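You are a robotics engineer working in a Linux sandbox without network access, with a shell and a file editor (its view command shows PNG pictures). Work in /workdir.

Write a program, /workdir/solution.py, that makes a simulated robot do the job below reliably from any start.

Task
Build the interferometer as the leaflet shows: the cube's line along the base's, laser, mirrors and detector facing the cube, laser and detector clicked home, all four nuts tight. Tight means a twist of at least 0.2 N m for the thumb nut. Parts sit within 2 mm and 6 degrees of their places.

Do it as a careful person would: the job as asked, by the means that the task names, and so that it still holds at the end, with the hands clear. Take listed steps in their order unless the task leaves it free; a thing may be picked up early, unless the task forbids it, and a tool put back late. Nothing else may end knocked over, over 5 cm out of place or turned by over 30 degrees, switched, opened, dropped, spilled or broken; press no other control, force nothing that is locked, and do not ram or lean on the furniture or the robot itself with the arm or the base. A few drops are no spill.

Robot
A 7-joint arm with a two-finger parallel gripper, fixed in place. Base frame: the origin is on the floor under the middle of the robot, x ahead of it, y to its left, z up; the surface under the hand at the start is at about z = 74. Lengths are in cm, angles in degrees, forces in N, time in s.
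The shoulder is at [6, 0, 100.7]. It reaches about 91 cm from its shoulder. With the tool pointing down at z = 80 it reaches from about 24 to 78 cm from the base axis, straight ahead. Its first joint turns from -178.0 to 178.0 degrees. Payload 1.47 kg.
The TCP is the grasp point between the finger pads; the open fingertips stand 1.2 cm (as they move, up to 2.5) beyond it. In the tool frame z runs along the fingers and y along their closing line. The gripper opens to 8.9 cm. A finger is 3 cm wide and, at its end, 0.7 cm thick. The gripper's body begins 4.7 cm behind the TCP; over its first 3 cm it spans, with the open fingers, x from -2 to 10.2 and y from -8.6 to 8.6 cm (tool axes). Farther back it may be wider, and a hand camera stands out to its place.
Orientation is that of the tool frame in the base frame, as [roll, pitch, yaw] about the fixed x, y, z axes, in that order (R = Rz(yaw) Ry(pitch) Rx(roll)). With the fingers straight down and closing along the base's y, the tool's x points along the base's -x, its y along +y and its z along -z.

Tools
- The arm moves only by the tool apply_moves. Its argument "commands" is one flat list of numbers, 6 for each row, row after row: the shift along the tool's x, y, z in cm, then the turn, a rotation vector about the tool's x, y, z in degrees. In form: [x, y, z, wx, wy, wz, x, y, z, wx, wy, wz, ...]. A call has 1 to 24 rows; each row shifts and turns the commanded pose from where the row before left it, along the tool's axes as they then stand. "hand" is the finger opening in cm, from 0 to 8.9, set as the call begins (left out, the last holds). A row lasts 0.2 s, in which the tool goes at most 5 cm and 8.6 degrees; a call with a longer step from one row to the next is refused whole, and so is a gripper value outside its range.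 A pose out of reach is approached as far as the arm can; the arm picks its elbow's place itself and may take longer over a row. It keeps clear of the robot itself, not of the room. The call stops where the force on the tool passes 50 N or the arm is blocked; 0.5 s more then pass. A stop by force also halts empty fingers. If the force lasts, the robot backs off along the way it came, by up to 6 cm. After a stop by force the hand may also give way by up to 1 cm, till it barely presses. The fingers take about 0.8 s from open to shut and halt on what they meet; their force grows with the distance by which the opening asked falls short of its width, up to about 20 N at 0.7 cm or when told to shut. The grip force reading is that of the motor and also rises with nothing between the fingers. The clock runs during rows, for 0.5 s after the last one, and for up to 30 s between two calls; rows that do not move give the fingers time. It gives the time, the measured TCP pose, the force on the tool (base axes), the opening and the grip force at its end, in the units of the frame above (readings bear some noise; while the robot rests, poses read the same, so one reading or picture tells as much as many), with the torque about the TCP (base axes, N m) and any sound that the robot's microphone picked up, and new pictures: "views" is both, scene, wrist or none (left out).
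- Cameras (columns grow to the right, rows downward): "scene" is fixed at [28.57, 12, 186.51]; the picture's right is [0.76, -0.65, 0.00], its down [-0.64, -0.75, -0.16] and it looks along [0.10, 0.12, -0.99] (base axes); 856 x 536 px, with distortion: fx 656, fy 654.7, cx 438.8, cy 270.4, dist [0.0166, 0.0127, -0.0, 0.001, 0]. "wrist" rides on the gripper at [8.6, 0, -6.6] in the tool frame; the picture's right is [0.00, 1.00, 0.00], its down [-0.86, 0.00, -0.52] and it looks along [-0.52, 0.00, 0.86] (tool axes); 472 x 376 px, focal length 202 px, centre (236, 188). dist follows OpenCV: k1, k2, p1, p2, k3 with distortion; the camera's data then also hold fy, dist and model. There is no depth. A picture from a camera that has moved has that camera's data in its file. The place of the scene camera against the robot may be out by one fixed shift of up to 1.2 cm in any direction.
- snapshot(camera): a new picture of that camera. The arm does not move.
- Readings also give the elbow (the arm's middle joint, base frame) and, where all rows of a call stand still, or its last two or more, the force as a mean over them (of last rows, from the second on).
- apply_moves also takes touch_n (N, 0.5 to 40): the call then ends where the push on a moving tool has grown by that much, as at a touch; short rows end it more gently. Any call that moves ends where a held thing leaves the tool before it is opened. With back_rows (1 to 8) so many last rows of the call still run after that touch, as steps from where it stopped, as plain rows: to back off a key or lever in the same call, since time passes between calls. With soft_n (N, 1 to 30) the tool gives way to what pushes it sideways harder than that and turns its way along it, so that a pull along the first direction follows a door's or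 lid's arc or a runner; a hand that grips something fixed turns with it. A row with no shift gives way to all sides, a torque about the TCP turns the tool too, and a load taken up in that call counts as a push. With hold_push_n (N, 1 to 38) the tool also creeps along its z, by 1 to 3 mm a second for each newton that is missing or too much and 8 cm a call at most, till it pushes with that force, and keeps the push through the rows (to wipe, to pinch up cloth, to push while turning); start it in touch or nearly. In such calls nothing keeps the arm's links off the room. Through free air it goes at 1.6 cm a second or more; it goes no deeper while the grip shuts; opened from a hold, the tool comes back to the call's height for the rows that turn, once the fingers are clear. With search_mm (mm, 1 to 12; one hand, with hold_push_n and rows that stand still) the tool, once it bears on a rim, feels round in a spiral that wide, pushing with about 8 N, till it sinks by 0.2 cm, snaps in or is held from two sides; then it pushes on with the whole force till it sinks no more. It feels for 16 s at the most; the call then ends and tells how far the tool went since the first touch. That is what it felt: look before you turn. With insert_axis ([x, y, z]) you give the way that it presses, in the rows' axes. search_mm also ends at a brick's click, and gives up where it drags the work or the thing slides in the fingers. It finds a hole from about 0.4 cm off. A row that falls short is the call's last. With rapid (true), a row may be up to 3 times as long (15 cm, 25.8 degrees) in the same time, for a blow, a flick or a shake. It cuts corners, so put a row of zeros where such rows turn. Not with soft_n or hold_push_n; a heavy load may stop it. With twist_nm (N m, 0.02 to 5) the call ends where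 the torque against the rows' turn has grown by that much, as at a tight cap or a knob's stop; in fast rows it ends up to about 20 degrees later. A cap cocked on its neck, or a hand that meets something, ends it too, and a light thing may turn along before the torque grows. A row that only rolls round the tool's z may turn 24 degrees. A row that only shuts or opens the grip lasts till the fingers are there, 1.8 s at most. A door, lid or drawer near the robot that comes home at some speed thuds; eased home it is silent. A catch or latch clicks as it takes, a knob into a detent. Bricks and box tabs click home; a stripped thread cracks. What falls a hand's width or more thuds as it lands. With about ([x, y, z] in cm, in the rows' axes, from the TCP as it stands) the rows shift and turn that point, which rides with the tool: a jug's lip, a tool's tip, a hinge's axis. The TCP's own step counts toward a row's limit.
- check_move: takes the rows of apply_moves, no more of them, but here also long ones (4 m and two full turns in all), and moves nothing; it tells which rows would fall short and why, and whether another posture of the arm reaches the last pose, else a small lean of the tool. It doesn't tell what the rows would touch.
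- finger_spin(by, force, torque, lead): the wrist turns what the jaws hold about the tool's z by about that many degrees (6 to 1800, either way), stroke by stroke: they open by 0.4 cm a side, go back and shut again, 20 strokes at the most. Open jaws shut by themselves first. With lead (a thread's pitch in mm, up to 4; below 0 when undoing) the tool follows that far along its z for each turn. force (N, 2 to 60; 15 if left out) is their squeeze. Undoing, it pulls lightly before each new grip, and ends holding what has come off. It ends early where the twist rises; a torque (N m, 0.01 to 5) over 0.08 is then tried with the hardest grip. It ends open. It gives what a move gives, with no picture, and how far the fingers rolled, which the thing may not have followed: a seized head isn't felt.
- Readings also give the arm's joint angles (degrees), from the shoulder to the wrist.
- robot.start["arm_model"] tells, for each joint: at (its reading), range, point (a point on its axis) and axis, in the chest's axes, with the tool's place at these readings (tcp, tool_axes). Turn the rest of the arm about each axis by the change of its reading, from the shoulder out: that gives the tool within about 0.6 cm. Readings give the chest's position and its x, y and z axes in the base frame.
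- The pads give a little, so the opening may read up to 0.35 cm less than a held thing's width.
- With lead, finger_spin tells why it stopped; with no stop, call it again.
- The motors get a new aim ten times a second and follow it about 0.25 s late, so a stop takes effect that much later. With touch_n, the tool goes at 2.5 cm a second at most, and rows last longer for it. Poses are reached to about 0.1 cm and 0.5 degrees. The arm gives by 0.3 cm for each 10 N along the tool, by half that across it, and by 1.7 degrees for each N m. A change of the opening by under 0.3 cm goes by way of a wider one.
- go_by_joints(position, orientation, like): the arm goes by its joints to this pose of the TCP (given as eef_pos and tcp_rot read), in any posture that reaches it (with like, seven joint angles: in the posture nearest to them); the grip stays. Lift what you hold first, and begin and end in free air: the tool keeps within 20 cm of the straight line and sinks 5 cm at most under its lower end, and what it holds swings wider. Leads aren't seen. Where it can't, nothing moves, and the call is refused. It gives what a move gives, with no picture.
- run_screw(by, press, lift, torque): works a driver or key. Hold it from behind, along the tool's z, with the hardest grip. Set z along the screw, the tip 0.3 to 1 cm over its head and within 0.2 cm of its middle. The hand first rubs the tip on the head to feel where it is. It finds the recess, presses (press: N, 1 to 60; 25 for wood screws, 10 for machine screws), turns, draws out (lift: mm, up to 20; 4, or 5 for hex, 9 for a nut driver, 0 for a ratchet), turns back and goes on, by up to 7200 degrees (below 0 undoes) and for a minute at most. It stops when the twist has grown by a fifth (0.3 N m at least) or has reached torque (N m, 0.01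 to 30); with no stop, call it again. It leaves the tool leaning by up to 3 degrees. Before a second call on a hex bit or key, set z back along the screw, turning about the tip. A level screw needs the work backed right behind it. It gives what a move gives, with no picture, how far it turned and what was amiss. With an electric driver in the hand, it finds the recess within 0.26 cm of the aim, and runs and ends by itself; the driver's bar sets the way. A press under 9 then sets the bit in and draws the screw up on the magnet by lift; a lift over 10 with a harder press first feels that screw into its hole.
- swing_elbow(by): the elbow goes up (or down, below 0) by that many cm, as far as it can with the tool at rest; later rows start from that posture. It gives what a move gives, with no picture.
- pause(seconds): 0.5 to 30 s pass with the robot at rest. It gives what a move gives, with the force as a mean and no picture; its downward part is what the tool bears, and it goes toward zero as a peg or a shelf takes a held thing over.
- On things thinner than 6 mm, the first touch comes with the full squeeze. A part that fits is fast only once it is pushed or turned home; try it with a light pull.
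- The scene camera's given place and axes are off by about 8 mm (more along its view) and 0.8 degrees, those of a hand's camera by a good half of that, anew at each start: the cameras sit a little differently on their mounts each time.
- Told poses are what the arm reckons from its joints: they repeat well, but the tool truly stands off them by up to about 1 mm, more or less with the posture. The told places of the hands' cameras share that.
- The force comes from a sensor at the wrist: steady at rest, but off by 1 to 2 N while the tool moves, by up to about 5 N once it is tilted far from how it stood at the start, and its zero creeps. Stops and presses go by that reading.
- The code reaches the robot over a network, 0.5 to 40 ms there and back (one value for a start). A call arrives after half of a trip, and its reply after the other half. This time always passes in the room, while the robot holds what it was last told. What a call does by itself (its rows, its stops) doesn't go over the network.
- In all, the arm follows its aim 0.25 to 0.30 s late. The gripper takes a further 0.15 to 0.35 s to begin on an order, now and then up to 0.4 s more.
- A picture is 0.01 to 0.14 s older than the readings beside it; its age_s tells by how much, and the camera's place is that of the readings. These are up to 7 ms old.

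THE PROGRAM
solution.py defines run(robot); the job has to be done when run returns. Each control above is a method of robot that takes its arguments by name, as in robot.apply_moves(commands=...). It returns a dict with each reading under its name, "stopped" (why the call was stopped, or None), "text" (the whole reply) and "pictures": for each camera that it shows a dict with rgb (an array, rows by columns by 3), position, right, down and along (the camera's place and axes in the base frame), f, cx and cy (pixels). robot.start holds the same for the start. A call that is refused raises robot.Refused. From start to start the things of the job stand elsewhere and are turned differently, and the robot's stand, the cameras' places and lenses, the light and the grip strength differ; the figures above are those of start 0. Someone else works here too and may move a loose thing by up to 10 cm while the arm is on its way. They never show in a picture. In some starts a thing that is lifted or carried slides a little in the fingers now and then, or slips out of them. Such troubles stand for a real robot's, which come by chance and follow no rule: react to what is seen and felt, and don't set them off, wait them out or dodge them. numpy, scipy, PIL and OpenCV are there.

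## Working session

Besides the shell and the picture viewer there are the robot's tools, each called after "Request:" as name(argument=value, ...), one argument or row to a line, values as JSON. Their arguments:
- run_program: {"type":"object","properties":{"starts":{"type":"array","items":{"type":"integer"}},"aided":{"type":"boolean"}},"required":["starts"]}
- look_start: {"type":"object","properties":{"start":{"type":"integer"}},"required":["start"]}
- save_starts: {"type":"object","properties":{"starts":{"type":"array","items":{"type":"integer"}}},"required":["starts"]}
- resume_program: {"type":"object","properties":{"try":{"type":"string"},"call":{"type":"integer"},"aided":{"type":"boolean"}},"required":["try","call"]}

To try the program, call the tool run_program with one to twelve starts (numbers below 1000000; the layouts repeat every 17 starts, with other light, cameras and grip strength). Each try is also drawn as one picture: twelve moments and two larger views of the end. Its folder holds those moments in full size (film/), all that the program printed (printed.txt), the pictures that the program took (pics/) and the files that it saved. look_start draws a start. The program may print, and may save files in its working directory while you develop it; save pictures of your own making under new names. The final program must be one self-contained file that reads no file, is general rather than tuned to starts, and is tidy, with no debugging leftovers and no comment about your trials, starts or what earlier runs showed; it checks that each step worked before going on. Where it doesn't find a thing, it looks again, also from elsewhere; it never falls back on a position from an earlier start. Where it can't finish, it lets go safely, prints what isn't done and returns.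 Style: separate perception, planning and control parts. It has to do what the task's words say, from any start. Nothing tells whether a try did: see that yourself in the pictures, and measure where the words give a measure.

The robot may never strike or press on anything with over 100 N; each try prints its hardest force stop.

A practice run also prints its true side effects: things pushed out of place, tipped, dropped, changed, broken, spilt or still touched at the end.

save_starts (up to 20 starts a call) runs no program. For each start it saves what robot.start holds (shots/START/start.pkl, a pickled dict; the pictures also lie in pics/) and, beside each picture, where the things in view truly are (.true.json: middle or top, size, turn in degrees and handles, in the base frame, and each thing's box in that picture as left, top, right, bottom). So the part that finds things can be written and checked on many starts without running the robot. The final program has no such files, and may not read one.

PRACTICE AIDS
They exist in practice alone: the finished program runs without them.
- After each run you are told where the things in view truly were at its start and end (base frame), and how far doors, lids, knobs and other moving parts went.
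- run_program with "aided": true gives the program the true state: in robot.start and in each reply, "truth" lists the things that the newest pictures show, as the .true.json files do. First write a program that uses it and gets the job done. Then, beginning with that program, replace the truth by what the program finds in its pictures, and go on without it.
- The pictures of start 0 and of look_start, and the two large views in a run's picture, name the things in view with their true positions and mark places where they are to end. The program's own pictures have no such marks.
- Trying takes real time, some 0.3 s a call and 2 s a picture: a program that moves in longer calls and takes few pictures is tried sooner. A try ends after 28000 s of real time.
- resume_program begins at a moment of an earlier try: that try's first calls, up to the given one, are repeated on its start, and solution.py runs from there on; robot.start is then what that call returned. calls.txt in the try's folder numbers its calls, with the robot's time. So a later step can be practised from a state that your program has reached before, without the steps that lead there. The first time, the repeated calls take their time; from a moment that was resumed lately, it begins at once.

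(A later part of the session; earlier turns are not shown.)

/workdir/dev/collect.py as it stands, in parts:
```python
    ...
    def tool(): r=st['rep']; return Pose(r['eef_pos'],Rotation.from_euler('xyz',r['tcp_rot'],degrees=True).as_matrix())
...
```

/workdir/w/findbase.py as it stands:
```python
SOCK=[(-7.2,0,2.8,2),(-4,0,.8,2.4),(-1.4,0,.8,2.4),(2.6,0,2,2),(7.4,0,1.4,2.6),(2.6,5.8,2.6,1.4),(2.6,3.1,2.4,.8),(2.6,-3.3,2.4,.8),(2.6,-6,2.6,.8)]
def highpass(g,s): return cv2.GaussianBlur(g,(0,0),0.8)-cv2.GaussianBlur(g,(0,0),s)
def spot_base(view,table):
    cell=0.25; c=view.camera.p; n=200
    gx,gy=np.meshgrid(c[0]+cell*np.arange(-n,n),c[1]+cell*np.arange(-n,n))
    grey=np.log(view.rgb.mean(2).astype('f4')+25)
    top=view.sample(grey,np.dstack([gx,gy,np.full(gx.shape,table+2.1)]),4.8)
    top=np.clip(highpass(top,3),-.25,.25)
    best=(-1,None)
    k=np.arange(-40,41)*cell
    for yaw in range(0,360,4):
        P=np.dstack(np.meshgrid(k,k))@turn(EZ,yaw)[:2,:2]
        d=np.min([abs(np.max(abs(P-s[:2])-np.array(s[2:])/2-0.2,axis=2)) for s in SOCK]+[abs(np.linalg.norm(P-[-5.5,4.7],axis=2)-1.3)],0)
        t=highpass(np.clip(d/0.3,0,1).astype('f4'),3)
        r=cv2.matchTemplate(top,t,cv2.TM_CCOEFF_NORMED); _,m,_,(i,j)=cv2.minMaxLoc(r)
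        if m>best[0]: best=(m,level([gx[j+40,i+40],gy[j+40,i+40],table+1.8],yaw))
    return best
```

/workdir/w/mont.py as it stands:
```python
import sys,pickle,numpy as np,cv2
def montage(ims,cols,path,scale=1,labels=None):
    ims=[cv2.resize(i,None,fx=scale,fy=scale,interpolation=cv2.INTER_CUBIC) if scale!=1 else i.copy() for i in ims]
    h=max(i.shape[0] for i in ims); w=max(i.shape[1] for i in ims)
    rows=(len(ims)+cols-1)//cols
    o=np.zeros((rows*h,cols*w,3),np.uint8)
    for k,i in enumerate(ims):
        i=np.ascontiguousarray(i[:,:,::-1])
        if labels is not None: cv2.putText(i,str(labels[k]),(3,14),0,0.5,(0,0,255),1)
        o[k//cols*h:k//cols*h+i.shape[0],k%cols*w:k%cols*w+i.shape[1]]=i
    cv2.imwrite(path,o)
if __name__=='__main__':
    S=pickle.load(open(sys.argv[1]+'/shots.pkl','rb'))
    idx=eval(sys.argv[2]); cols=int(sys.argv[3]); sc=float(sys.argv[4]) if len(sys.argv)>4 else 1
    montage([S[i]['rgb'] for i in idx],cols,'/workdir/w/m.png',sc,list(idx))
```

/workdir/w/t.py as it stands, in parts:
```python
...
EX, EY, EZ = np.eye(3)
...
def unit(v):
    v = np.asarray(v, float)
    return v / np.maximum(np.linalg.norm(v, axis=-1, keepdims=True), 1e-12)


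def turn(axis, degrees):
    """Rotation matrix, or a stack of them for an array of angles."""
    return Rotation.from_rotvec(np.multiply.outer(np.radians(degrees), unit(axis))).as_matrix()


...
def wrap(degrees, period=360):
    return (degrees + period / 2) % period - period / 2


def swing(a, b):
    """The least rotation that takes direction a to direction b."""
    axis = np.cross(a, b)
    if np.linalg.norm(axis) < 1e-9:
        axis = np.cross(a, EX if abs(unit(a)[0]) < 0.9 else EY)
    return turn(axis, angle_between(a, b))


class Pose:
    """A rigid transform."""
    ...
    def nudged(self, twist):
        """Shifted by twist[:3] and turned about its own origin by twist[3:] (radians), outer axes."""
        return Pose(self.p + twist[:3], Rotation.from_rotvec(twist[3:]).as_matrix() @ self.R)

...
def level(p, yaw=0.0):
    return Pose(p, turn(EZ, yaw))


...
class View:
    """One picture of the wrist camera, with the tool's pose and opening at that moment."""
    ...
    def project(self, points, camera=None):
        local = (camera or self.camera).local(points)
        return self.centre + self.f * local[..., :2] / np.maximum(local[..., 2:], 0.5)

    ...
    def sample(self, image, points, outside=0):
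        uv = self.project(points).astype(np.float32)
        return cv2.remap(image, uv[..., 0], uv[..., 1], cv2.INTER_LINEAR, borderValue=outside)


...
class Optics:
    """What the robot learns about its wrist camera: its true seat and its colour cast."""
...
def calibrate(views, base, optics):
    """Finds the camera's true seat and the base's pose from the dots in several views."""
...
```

View /workdir/w/m.png

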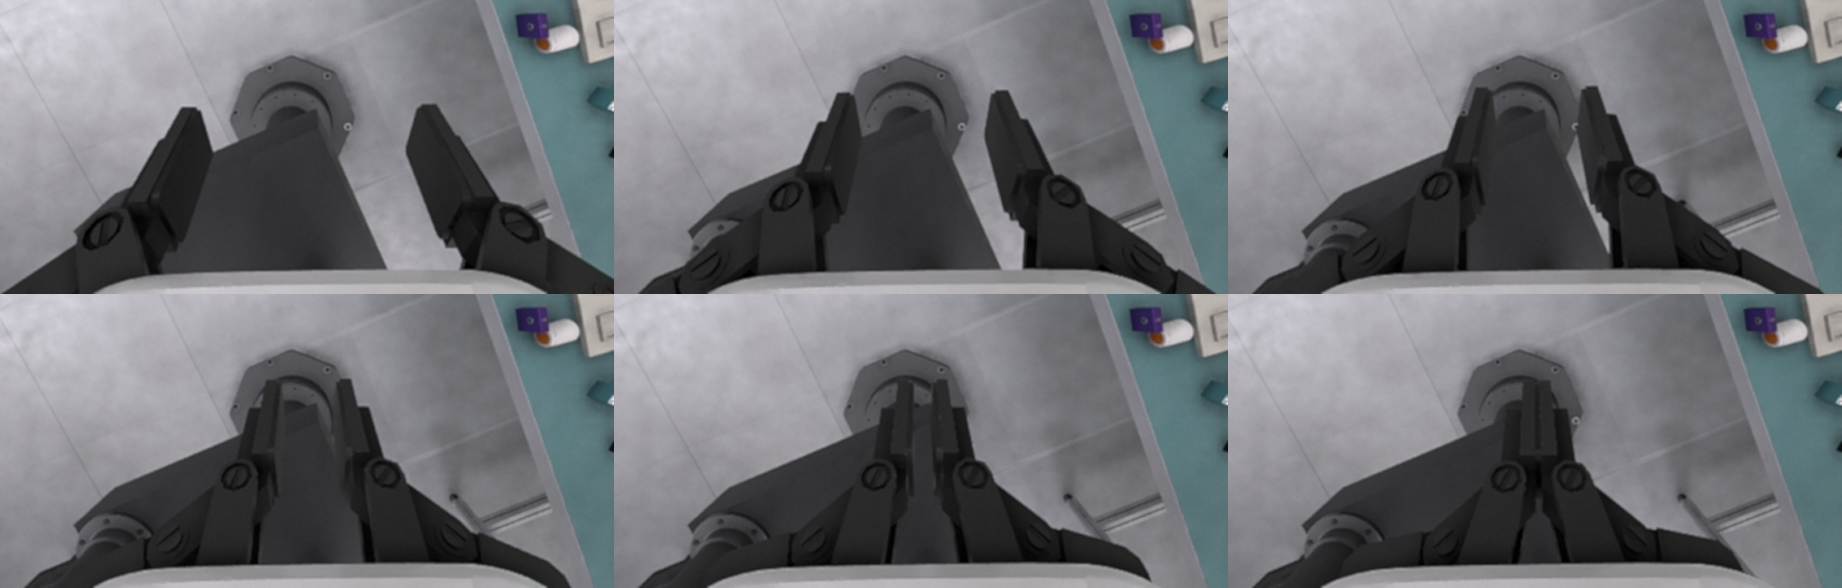

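```bash
cd /workdir; cat > w/common.py <<'E'
import pickle,time,sys
sys.path.insert(0,'/workdir/w')
from mont import montage
np.set_printoptions(precision=2,suppress=True,linewidth=170)
def load(s):
    d=pickle.load(open(f'/workdir/data/s{s}.pkl','rb')); o=Optics(Pose(*d['corr'])); V={}
    for l in d['log']: V.setdefault(l['tag'],[]).append(View(l['pic'],Pose(*l['tool']),l['width'],o))
    return V,Pose(*d['base']),o,d
TRUTH=pickle.load(open('/workdir/data/truth.pkl','rb'))
E
cat src/00_head.py src/20_view.py w/common.py > w/t.py; cat >> w/t.py <<'E'
V,b,o,d=load(3)
def tip(w): return 1.2+math.sqrt(5.5**2-(3.5465-(8.9-w)/2)**2)-4.204
ims=[]
for v in (V['grip'][4],V['grip'][0]):
  for x in (1.5,0.8):
    s=50; y,z=np.meshgrid(np.arange(0,9,1/s),np.arange(3.5,-5.5,-1/s))
    im=v.sample(v.rgb,v.tool(np.dstack([np.full(y.shape,x),y,z]))); im=(255*(im/255.)**0.5).astype('u1')
    for k in range(9):
        cv2.line(im,(int((v.width/2%1+k)*s),0),(int((v.width/2%1+k)*s),450),(255,0,0) if k==int(v.width/2) else (0,120,255),1)
        r=int((3.5-tip(v.width)+k)*s); cv2.line(im,(0,r),(450,r),(255,0,0) if k==0 else (0,120,255),1)
    ims.append(im)
montage(ims,4,'w/m.png')
E
python3 w/t.py
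```

```text
(no output)
```

View /workdir/w/m.png

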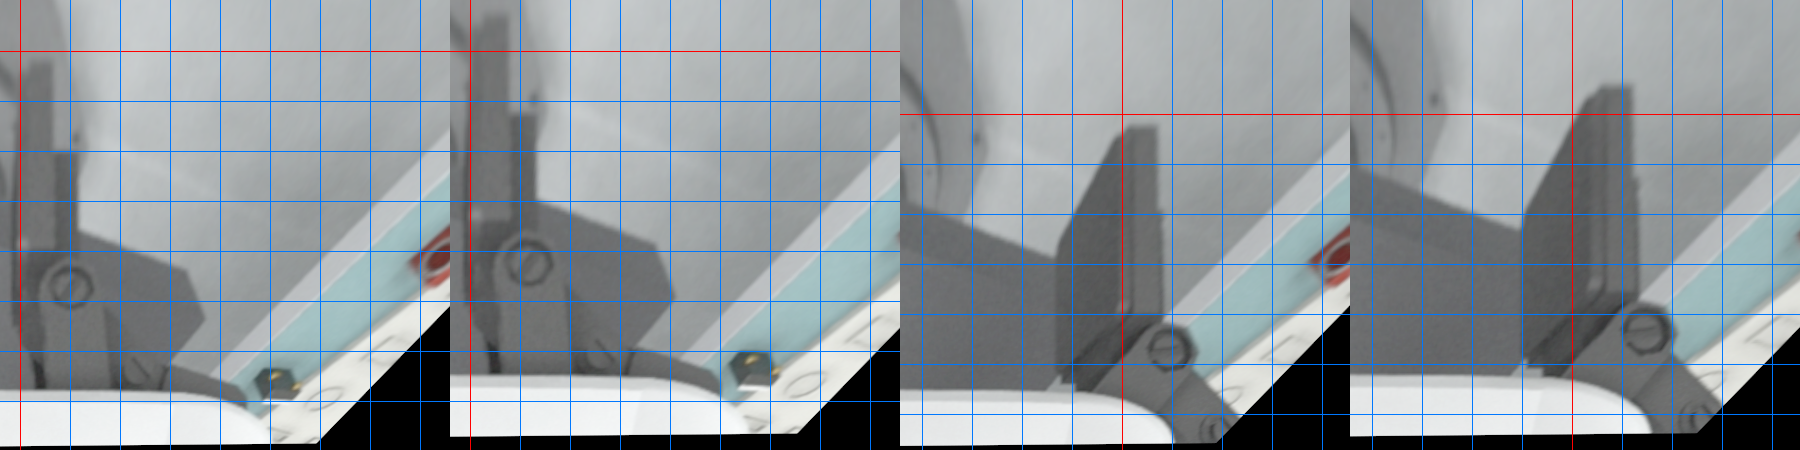

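```bash
cd /workdir
cat > src/10_shapes.py <<'E'


# ======================================================================================
# The kit: shapes, colours and places
# ======================================================================================

# Each material runs through a few colours from shade to glare (white-balanced, with the bench top
# at mid brightness); the number is how far its hue strays from them.
MATERIALS = {
    "bench": (0.03, [(28, 44, 44), (60, 86, 86), (88, 122, 122), (125, 158, 158)]),
    "board": (0.025, [(95, 96, 88), (160, 158, 146), (215, 212, 198)]),
    "pink": (0.035, [(85, 60, 68), (150, 110, 122), (195, 155, 166)]),
    "grey": (0.03, [(45, 47, 48), (110, 112, 115), (180, 180, 182)]),
    "white": (0.03, [(150, 152, 152), (200, 200, 198), (250, 250, 250)]),
    "black": (0.06, [(12, 14, 15), (35, 37, 38), (70, 70, 72)]),
    "purple": (0.08, [(35, 25, 70), (80, 48, 130), (150, 100, 220)]),
    "blue": (0.08, [(14, 35, 70), (35, 70, 135), (90, 150, 230)]),
    "red": (0.1, [(55, 22, 20), (140, 35, 32), (240, 80, 70)]),
    "yellow": (0.1, [(65, 68, 15), (160, 140, 30), (245, 225, 70)]),
    "brass": (0.1, [(60, 58, 25), (150, 118, 45), (235, 200, 100)]),
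    "orange": (0.1, [(100, 60, 25), (200, 110, 40), (240, 160, 100)]),
    "green": (0.06, [(14, 40, 24), (35, 85, 50), (85, 135, 95)]),
    "any": None,
}
MATERIAL = {name: k for k, name in enumerate(MATERIALS)}


@dataclass
class Solid:
    """A box, or an upright cylinder if round; for clearances and for what hides what."""
    pose: Pose
    half: np.ndarray
    material: str = "any"
    round: bool = False

    def placed(self, pose):
        return Solid(pose @ self.pose, self.half, self.material, self.round)

    @property
    def corners(self):
        return self.pose(self.half * np.array(list(itertools.product((-1, 1), repeat=3))))

    def distance(self, points):
        """Signed distance of points from the surface."""
        over = np.abs(self.pose.local(points))
        if self.round:
            over = np.stack([np.hypot(over[..., 0], over[..., 1]), over[..., 2]], -1) - self.half[1:]
        else:
            over -= self.half
        return np.linalg.norm(np.maximum(over, 0), axis=-1) + np.minimum(over.max(-1), 0)

    def entry(self, origin, rays):
        """How far along each ray the solid begins; infinite for a miss."""
        o, d = self.pose.local(origin), rays @ self.pose.R + 1e-9
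        a, b = (-self.half - o) / d, (self.half - o) / d
        near, far = np.minimum(a, b), np.maximum(a, b)
        if self.round:
            dd, od = (d[..., :2] ** 2).sum(-1), d[..., :2] @ o[:2]
            root = np.sqrt(np.maximum(od ** 2 - dd * (o[:2] @ o[:2] - self.half[0] ** 2), 0))
            near[..., 0], far[..., 0] = (-od - root) / dd, (-od + root) / dd
        near, far = near.max(-1), far.min(-1)
        return np.where((near < far) & (near > 0), near, np.inf)


def block(low, high, material="any"):
    low, high = np.array(low, float), np.array(high, float)
    return Solid(Pose((low + high) / 2), np.abs(high - low) / 2, material)


def midpoints(length, step):
    n = max(1, round(length / step))
    return ((np.arange(n) + 0.5) / n - 0.5) * length


class Shape:
    """A thing's solids, its surface as coloured sample points, and its edges as sample points."""

    def __init__(self, name, step=0.16, edge_step=0.2):
        self.name, self.step, self.edge_step = name, step, edge_step
        self.solids = []
        self.points, self.normals = np.zeros((0, 3)), np.zeros((0, 3))
        self.areas, self.materials = np.zeros(0), np.zeros(0, int)
        self.edges = np.zeros((0, 4, 3))        # point, tangent and the normals on either side
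        self.smooth = np.zeros(0, bool)         # edges that show only as an outline

    def add_surface(self, points, normals, area, material):
        self.points = np.vstack([self.points, points])
        self.normals = np.vstack([self.normals, np.broadcast_to(normals, points.shape)])
        self.areas = np.r_[self.areas, np.full(len(points), area / len(points))]
        self.materials = np.r_[self.materials, np.full(len(points), MATERIAL[material])]

    def add_edge(self, points, tangents, left, right, smooth=False):
        self.edges = np.vstack([self.edges, np.stack(np.broadcast_arrays(points, tangents, left, right), 1)])
        self.smooth = np.r_[self.smooth, np.full(len(points), smooth)]

    def line(self, a, b, left, right, smooth=False):
        a, b = np.array(a, float), np.array(b, float)
        along = midpoints(np.linalg.norm(b - a) - self.edge_step / 2, self.edge_step)
        self.add_edge((a + b) / 2 + np.outer(along, unit(b - a)), unit(b - a), left, right, smooth)

    def box(self, size, material, centre=(0, 0, 0), edges=True):
        half, centre, axes = np.array(size) / 2, np.array(centre, float), np.eye(3)
        self.solids.append(Solid(Pose(centre), half, material))
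        for k, side in itertools.product(range(3), (-1, 1)):
            i, j = (k + 1) % 3, (k + 2) % 3
            a, b = np.meshgrid(midpoints(size[i], self.step), midpoints(size[j], self.step))
            middle = centre + side * half[k] * axes[k]
            self.add_surface(middle + np.outer(a, axes[i]) + np.outer(b, axes[j]), side * axes[k],
                             size[i] * size[j], material)
            for other in (-1, 1) if edges else ():
                at = middle + other * half[i] * axes[i]
                self.line(at - half[j] * axes[j], at + half[j] * axes[j], side * axes[k], other * axes[i])
        return self

    def cylinder(self, radius, height, material, centre=(0, 0, 0), axis=EZ, edges=True):
        frame = Pose(centre, swing(EZ, axis))
        self.solids.append(Solid(frame, np.array([radius, radius, height / 2]), material, True))
        step = min(self.step, radius / 2)
        spokes = turn(axis, midpoints(360, math.degrees(step / radius))) @ frame.R[:, 0]
        for z in midpoints(height, step):
            self.add_surface(frame.p + z * axis + radius * spokes, spokes,
                             2 * math.pi * radius * height / len(midpoints(height, step)), material)
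        disc = np.array([(x, y, 0) for x in midpoints(2 * radius, step) for y in midpoints(2 * radius, step)
                         if math.hypot(x, y) < radius])
        for side in (-1, 1):
            self.add_surface(frame(disc + side * height / 2 * EZ), side * axis, math.pi * radius ** 2, material)
            if edges:
                self.add_edge(frame.p + side * height / 2 * axis + radius * spokes, np.cross(axis, spokes),
                              side * axis, spokes)
        for spoke in turn(axis, np.arange(0, 360, 10)) @ frame.R[:, 0] if edges else ():
            at = frame.p + radius * spoke
            self.line(at - height / 2 * axis, at + height / 2 * axis,
                      turn(axis, 5) @ spoke, turn(axis, -5) @ spoke, smooth=True)
        return self

    def paint(self, normal, point, inside, material):
        on_face = (self.normals @ normal > 0.99) & (np.abs((self.points - point) @ normal) < 0.02)
        self.materials[on_face & inside] = MATERIAL[material]

    def patch(self, normal, corners, material, edges=True):
        """A convex mark on a flat face."""
        corners = np.array(corners, float)
        inside = np.ones(len(self.points), bool)
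        for a, b in zip(corners, np.roll(corners, 1, axis=0)):
            across = np.cross(normal, b - a)
            inside &= (self.points - a) @ across * ((corners.mean(0) - a) @ across) >= 0
            if edges and min(solid.distance((a + b) / 2 - 0.2 * normal) for solid in self.solids) < -0.1:
                self.line(a, b, normal, normal)
        self.paint(normal, corners[0], inside, material)
        return self

    def spot(self, normal, centre, radius, material, edges=True):
        """A round mark on a flat face."""
        self.paint(normal, centre, np.linalg.norm(self.points - centre, axis=1) < radius, material)
        if edges:
            count = max(8, round(2 * math.pi * radius / self.edge_step))
            spokes = turn(normal, np.arange(count) * 360 / count) @ swing(EZ, normal)[:, 0]
            self.add_edge(centre + radius * spokes, np.cross(normal, spokes), normal, normal)
        return self

    @property
    def half(self):
        return self.solids[0].half


def flat(x0, x1, y0, y1, z):
    return [(x0, y0, z), (x1, y0, z), (x1, y1, z), (x0, y1, z)]
E
cat > w/edges.py <<'E'


def match_edges(view, shape, pose, reach, depth=None):
    """For the shape's visible edge points: the points, the picture's normals, the offsets along them
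    to the strongest change of colour nearby, and how strong that is."""
    camera = view.camera
    edges = shape.edges @ pose.R.T
    points = edges[:, 0] + pose.p
    facing = np.einsum("nkj,nj->nk", edges[:, 2:], unit(camera.p - points))
    shown = np.where(shape.smooth, facing[:, 0] * facing[:, 1] < 0, facing.max(1) > 0.12)
    pixels = view.project(points)
    shown &= np.all((pixels > reach + 2) & (pixels < np.array(view.size) - reach - 3), axis=1)
    if depth is not None:
        u, v = np.round(pixels[shown]).astype(int).T
        shown[shown] = depth[v, u] > camera.local(points[shown])[:, 2] - 0.5
    points, pixels = points[shown], pixels[shown]
    if not len(points):
        return points, pixels, np.zeros(0), np.zeros(0)
    along = unit(view.project(points + 0.05 * edges[shown, 1]) - pixels)
    across = along[:, ::-1] * [1, -1]
    steps = np.arange(-reach - 1, reach + 1.01, 0.5)
    profile = 0
    for aside in (-1, 0, 1):
        uv = ((pixels + aside * along)[:, None] + steps[:, None] * across[:, None]).astype(np.float32)
        profile = profile + cv2.remap(view.tone, uv[..., 0], uv[..., 1], cv2.INTER_CUBIC) / 3
    change = np.linalg.norm(profile[:, 2:] - profile[:, :-2], axis=2)
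    before, here, after, steps = change[:, :-2], change[:, 1:-1], change[:, 2:], steps[2:-2]
    peaks = here * (here >= before) * (here >= after) * np.exp(-(steps / reach) ** 2)
    pick = np.arange(len(points)), peaks.argmax(1)
    bend = np.minimum(before[pick] - 2 * here[pick] + after[pick], -1e-6)
    offsets = steps[pick[1]] + np.clip(0.25 * (before[pick] - after[pick]) / bend, -0.25, 0.25)
    return points, across, offsets, here[pick] * (peaks[pick] > 0)


def fit_edges(shape, pose, sights, slack, axes=np.eye(3), reaches=(3, 2.5, 2, 1.5, 1.5), faint=7.0):
    """Moves the pose till the shape's edges lie on those of the pictures.

    sights are (view, depth of what may hide the shape); slack is how far the pose may stray, three
    shifts and three turns along the given axes. Returns the pose and the share of edges found.
    """
    frame = np.kron(np.eye(2), axes)
    stiffness = frame @ np.diag(1 / np.r_[slack[:3], np.radians(slack[3:])] ** 2) @ frame.T
    strayed, support = np.zeros(6), 0.0
    for reach in reaches:
        rows, offsets, strengths = [], [], []
        for view, depth in sights:
            points, across, offset, strength = match_edges(view, shape, pose, reach, depth)
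            camera = view.camera
            local = camera.local(points)
            slope = np.c_[across, -(across * local[:, :2]).sum(1) / local[:, 2]] * view.f / local[:, 2:] @ camera.R.T
            rows.append(np.c_[slope, np.cross(points - pose.p, slope)])
            offsets.append(offset)
            strengths.append(strength)
        J, offsets, strengths = np.vstack(rows), np.concatenate(offsets), np.concatenate(strengths)
        if len(J) < 8:
            return pose, 0.0
        trust = np.clip((strengths / faint - 0.5) / 1.5, 0, 1)
        step = np.zeros(6)
        for scale in (1, 0.5, 0.3, 0.25):
            weight = trust / (1 + ((offsets - J @ step) / (scale * reach)) ** 2)
            step = np.linalg.solve(J.T * weight @ J + stiffness, J.T * weight @ offsets - stiffness @ strayed)
        pose, strayed = pose.nudged(step), strayed + step
        support = float(np.mean(trust * np.exp(-((offsets - J @ step) / 0.7) ** 2)))
    return pose, support
E
cat src/00_head.py src/10_shapes.py src/20_view.py w/findbase.py w/dots.py w/edges.py w/common.py > w/t.py; cat >> w/t.py <<'E'
View.tone=property(lambda s:s.rgb.astype('f4'))
SZ={'beam':(2,2,2.2),'aper':(.8,2.4,2.8),'lens':(.8,2.4,2.8),'wave':(.8,2.4,2.8),'filt':(.8,2.4,2.8),'mirr':(1.4,2.6,2.8),'dete':(.8,2.6,2.8),'lase':(2.8,2,2.6)}
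ims=[];lab=[]
for run,b in (('005_start1',level([54,33,75.8],-44)),('005_start0',level([50.3,28,75.8],-44))):
    S=pickle.load(open(f'runs/{run}/shots.pkl','rb')); o=Optics(); V=[View(p,None,8.9,o) for p in S]
    base,fit=calibrate([v for v,p in zip(V,S) if p['tag']=='base'],b,o)
    for t in S[12]['truth']:
        k=t['name'][:4]
        if k not in SZ or (run[-1]=='0' and k not in('lase','dete','filt','beam')): continue
        c=np.array(t['centre']); vs=[v for v,p in zip(V,S) if p['tag']==t['name'] and np.linalg.norm((v.camera.p-c)[:2])<9]
        sh=Shape(k).box(SZ[k],'any'); R=turn(EZ,t['yaw']); best=None
        Rs=[R] if t['tilt']==0 else [R@turn(EZ,a)@turn(EY,90) for a in(0,90,180,270)]
        if k=='dete': Rs=[R@turn(EZ,90),R@turn(EZ,-90)]
        for R in Rs:
          for dx in ((0.2,) if k=='mirr' else (-.1,) if k=='dete' else (0,)):
            P,sup=fit_edges(sh,Pose(c+R[:,0]*dx,R),[(v,None) for v in vs],[.3,.3,.1,.3,.3,5])
            if best is None or sup>best[1]+.01: best=P,sup
        P,sup=best; print(k,(P.p-c)@P.R,round(wrap(P.yaw-t['yaw']),1),round(sup,2))
        for n,a,b2 in ((EZ,EX,EY),(EX,EY,EZ),(-EX,-EY,EZ)):
            if k in('beam',) and n[2]==0 or (k in('aper','lens','wave','filt') and n[0]<0 and t['tilt']==0): continue
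            v=max(vs,key=lambda v:unit(v.camera.p-P.p)@(P.R@n))
            if unit(v.camera.p-P.p)@(P.R@n)<0.3: continue
            u,w=np.meshgrid(np.arange(-1.6,1.6,1/60),np.arange(1.6,-1.6,-1/60)); im=v.sample(v.rgb,P(n*sh.half+u[...,None]*a+w[...,None]*b2)); im=(255*(im/255.)**.7).astype('u1')
            for g in np.arange(-1.5,1.6,.5):
                for h in np.arange(-1.5,1.6,.5): cv2.circle(im,(int((g+1.6)*60),int((h+1.6)*60)),2 if g==h==0 else 1,(255,0,255),-1)
            ims.append(im); lab.append(k+str(n.astype(int)))
montage(ims,9,'w/m.png',1,lab)
E
python3 w/t.py
```

```text
beam [-0.03 -0.01 -0.05] -0.4 0.79
aper [-0.03  0.01 -0.08] 0.3 0.57
lens [-0.08 -0.06 -0.07] 0.0 0.57
mirr [ 0.07  0.05 -0.03] -0.7 0.35
mirr [ 0.08  0.07 -0.04] 1.3 0.31
wave [-0.04 -0.   -0.08] -0.7 0.68
filt [-0.04 -0.04 -0.05] -0.4 0.6
lase [-0.01 -0.04 -0.07] -0.0 0.51
dete [-0.14 -0.05 -0.05] 89.0 0.62
beam [-0.1   0.   -0.08] 0.8 0.75
filt [ 0.11  0.06 -0.01] -159.8 0.6
lase [-0.04  0.05 -0.1 ] 0.9 0.65
dete [-0.14 -0.08 -0.07] 90.8 0.81
```

View /workdir/w/m.png

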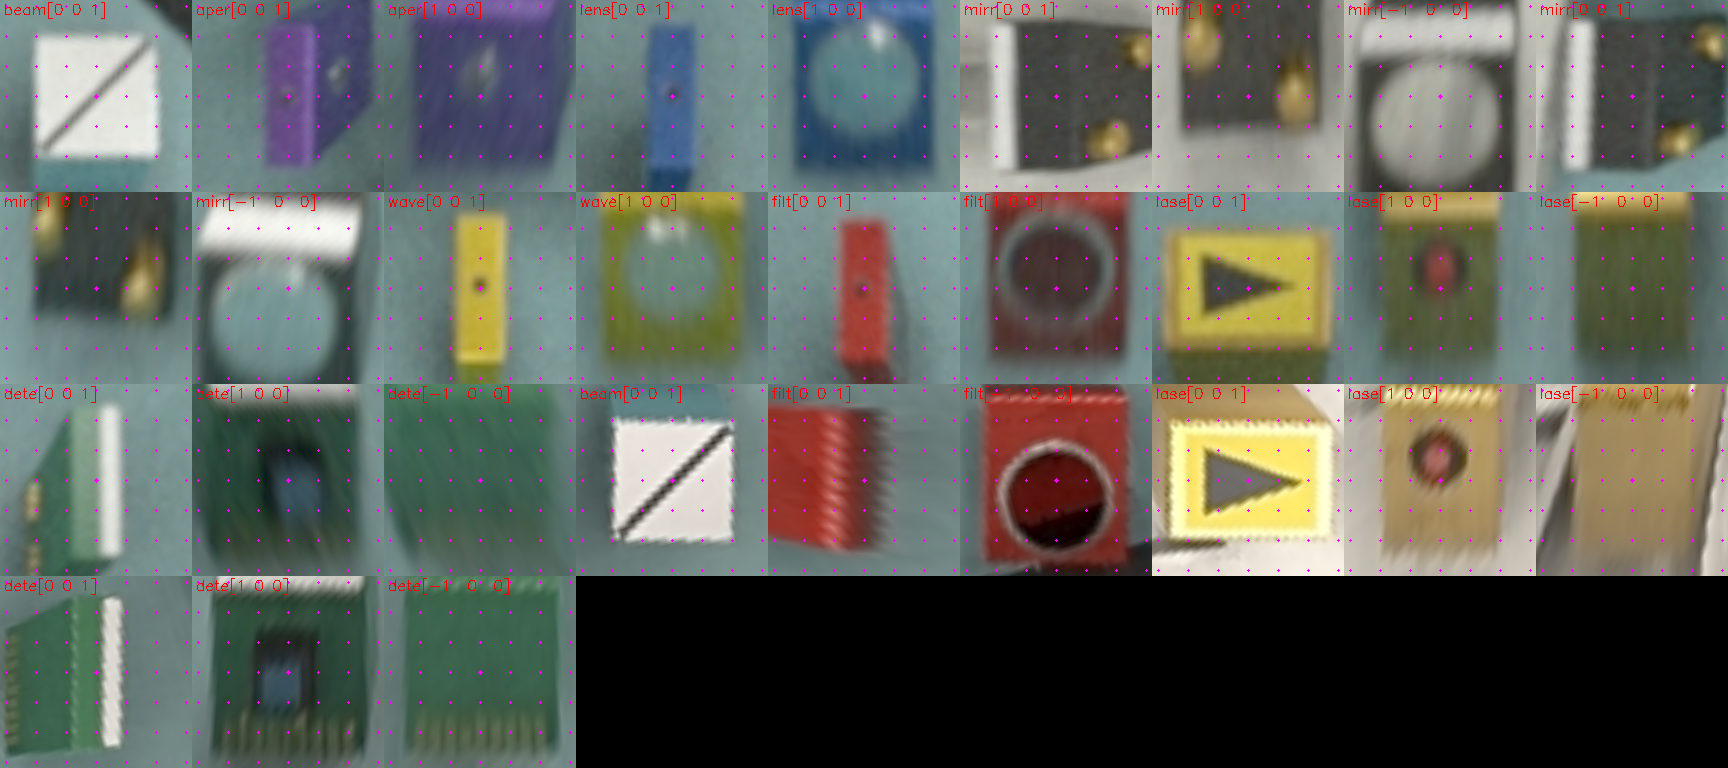

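```bash
cd /workdir; cat src/00_head.py src/10_shapes.py src/20_view.py w/common.py > w/t.py; cat >> w/t.py <<'E'
V,b,o,d=load(5)
print([np.median(v.rgb[(abs(v.rgb[...,0]*1.-v.rgb[...,1])<14)&(v.rgb[...,0]>130)],0) for v in V['base']])
ims=[]
for v,ext,z in ((V['survey'][8],(-42,-12,-19,0),.8),(V['close'][0],(12,42,-22,-3),1.0),(V['close'][1],(12,42,-5,17),.3),(V['close'][3],(-15,15,-19,3),1.2)):
    s=28; x,y=np.meshgrid(np.arange(ext[0],ext[1],1/s),np.arange(ext[3],ext[2],-1/s))
    im=v.sample(v.rgb,b(np.dstack([x,y,np.full(x.shape,z-1.8)])))
    for g in range(0,31):
        for h in range(0,23): cv2.circle(im,(g*s,h*s),2 if g%5==0 and h%5==0 else 0,(255,0,255),-1)
    ims.append(im)
montage(ims,2,'w/m.png')
E
python3 w/t.py
```

```text
[array([161., 152., 144.]), array([181., 172., 163.]), array([160., 152., 143.]), array([157., 148., 140.]), array([155., 147., 138.]), array([152., 144., 136.]), array([163., 155., 146.]), array([174., 165., 155.])]
```

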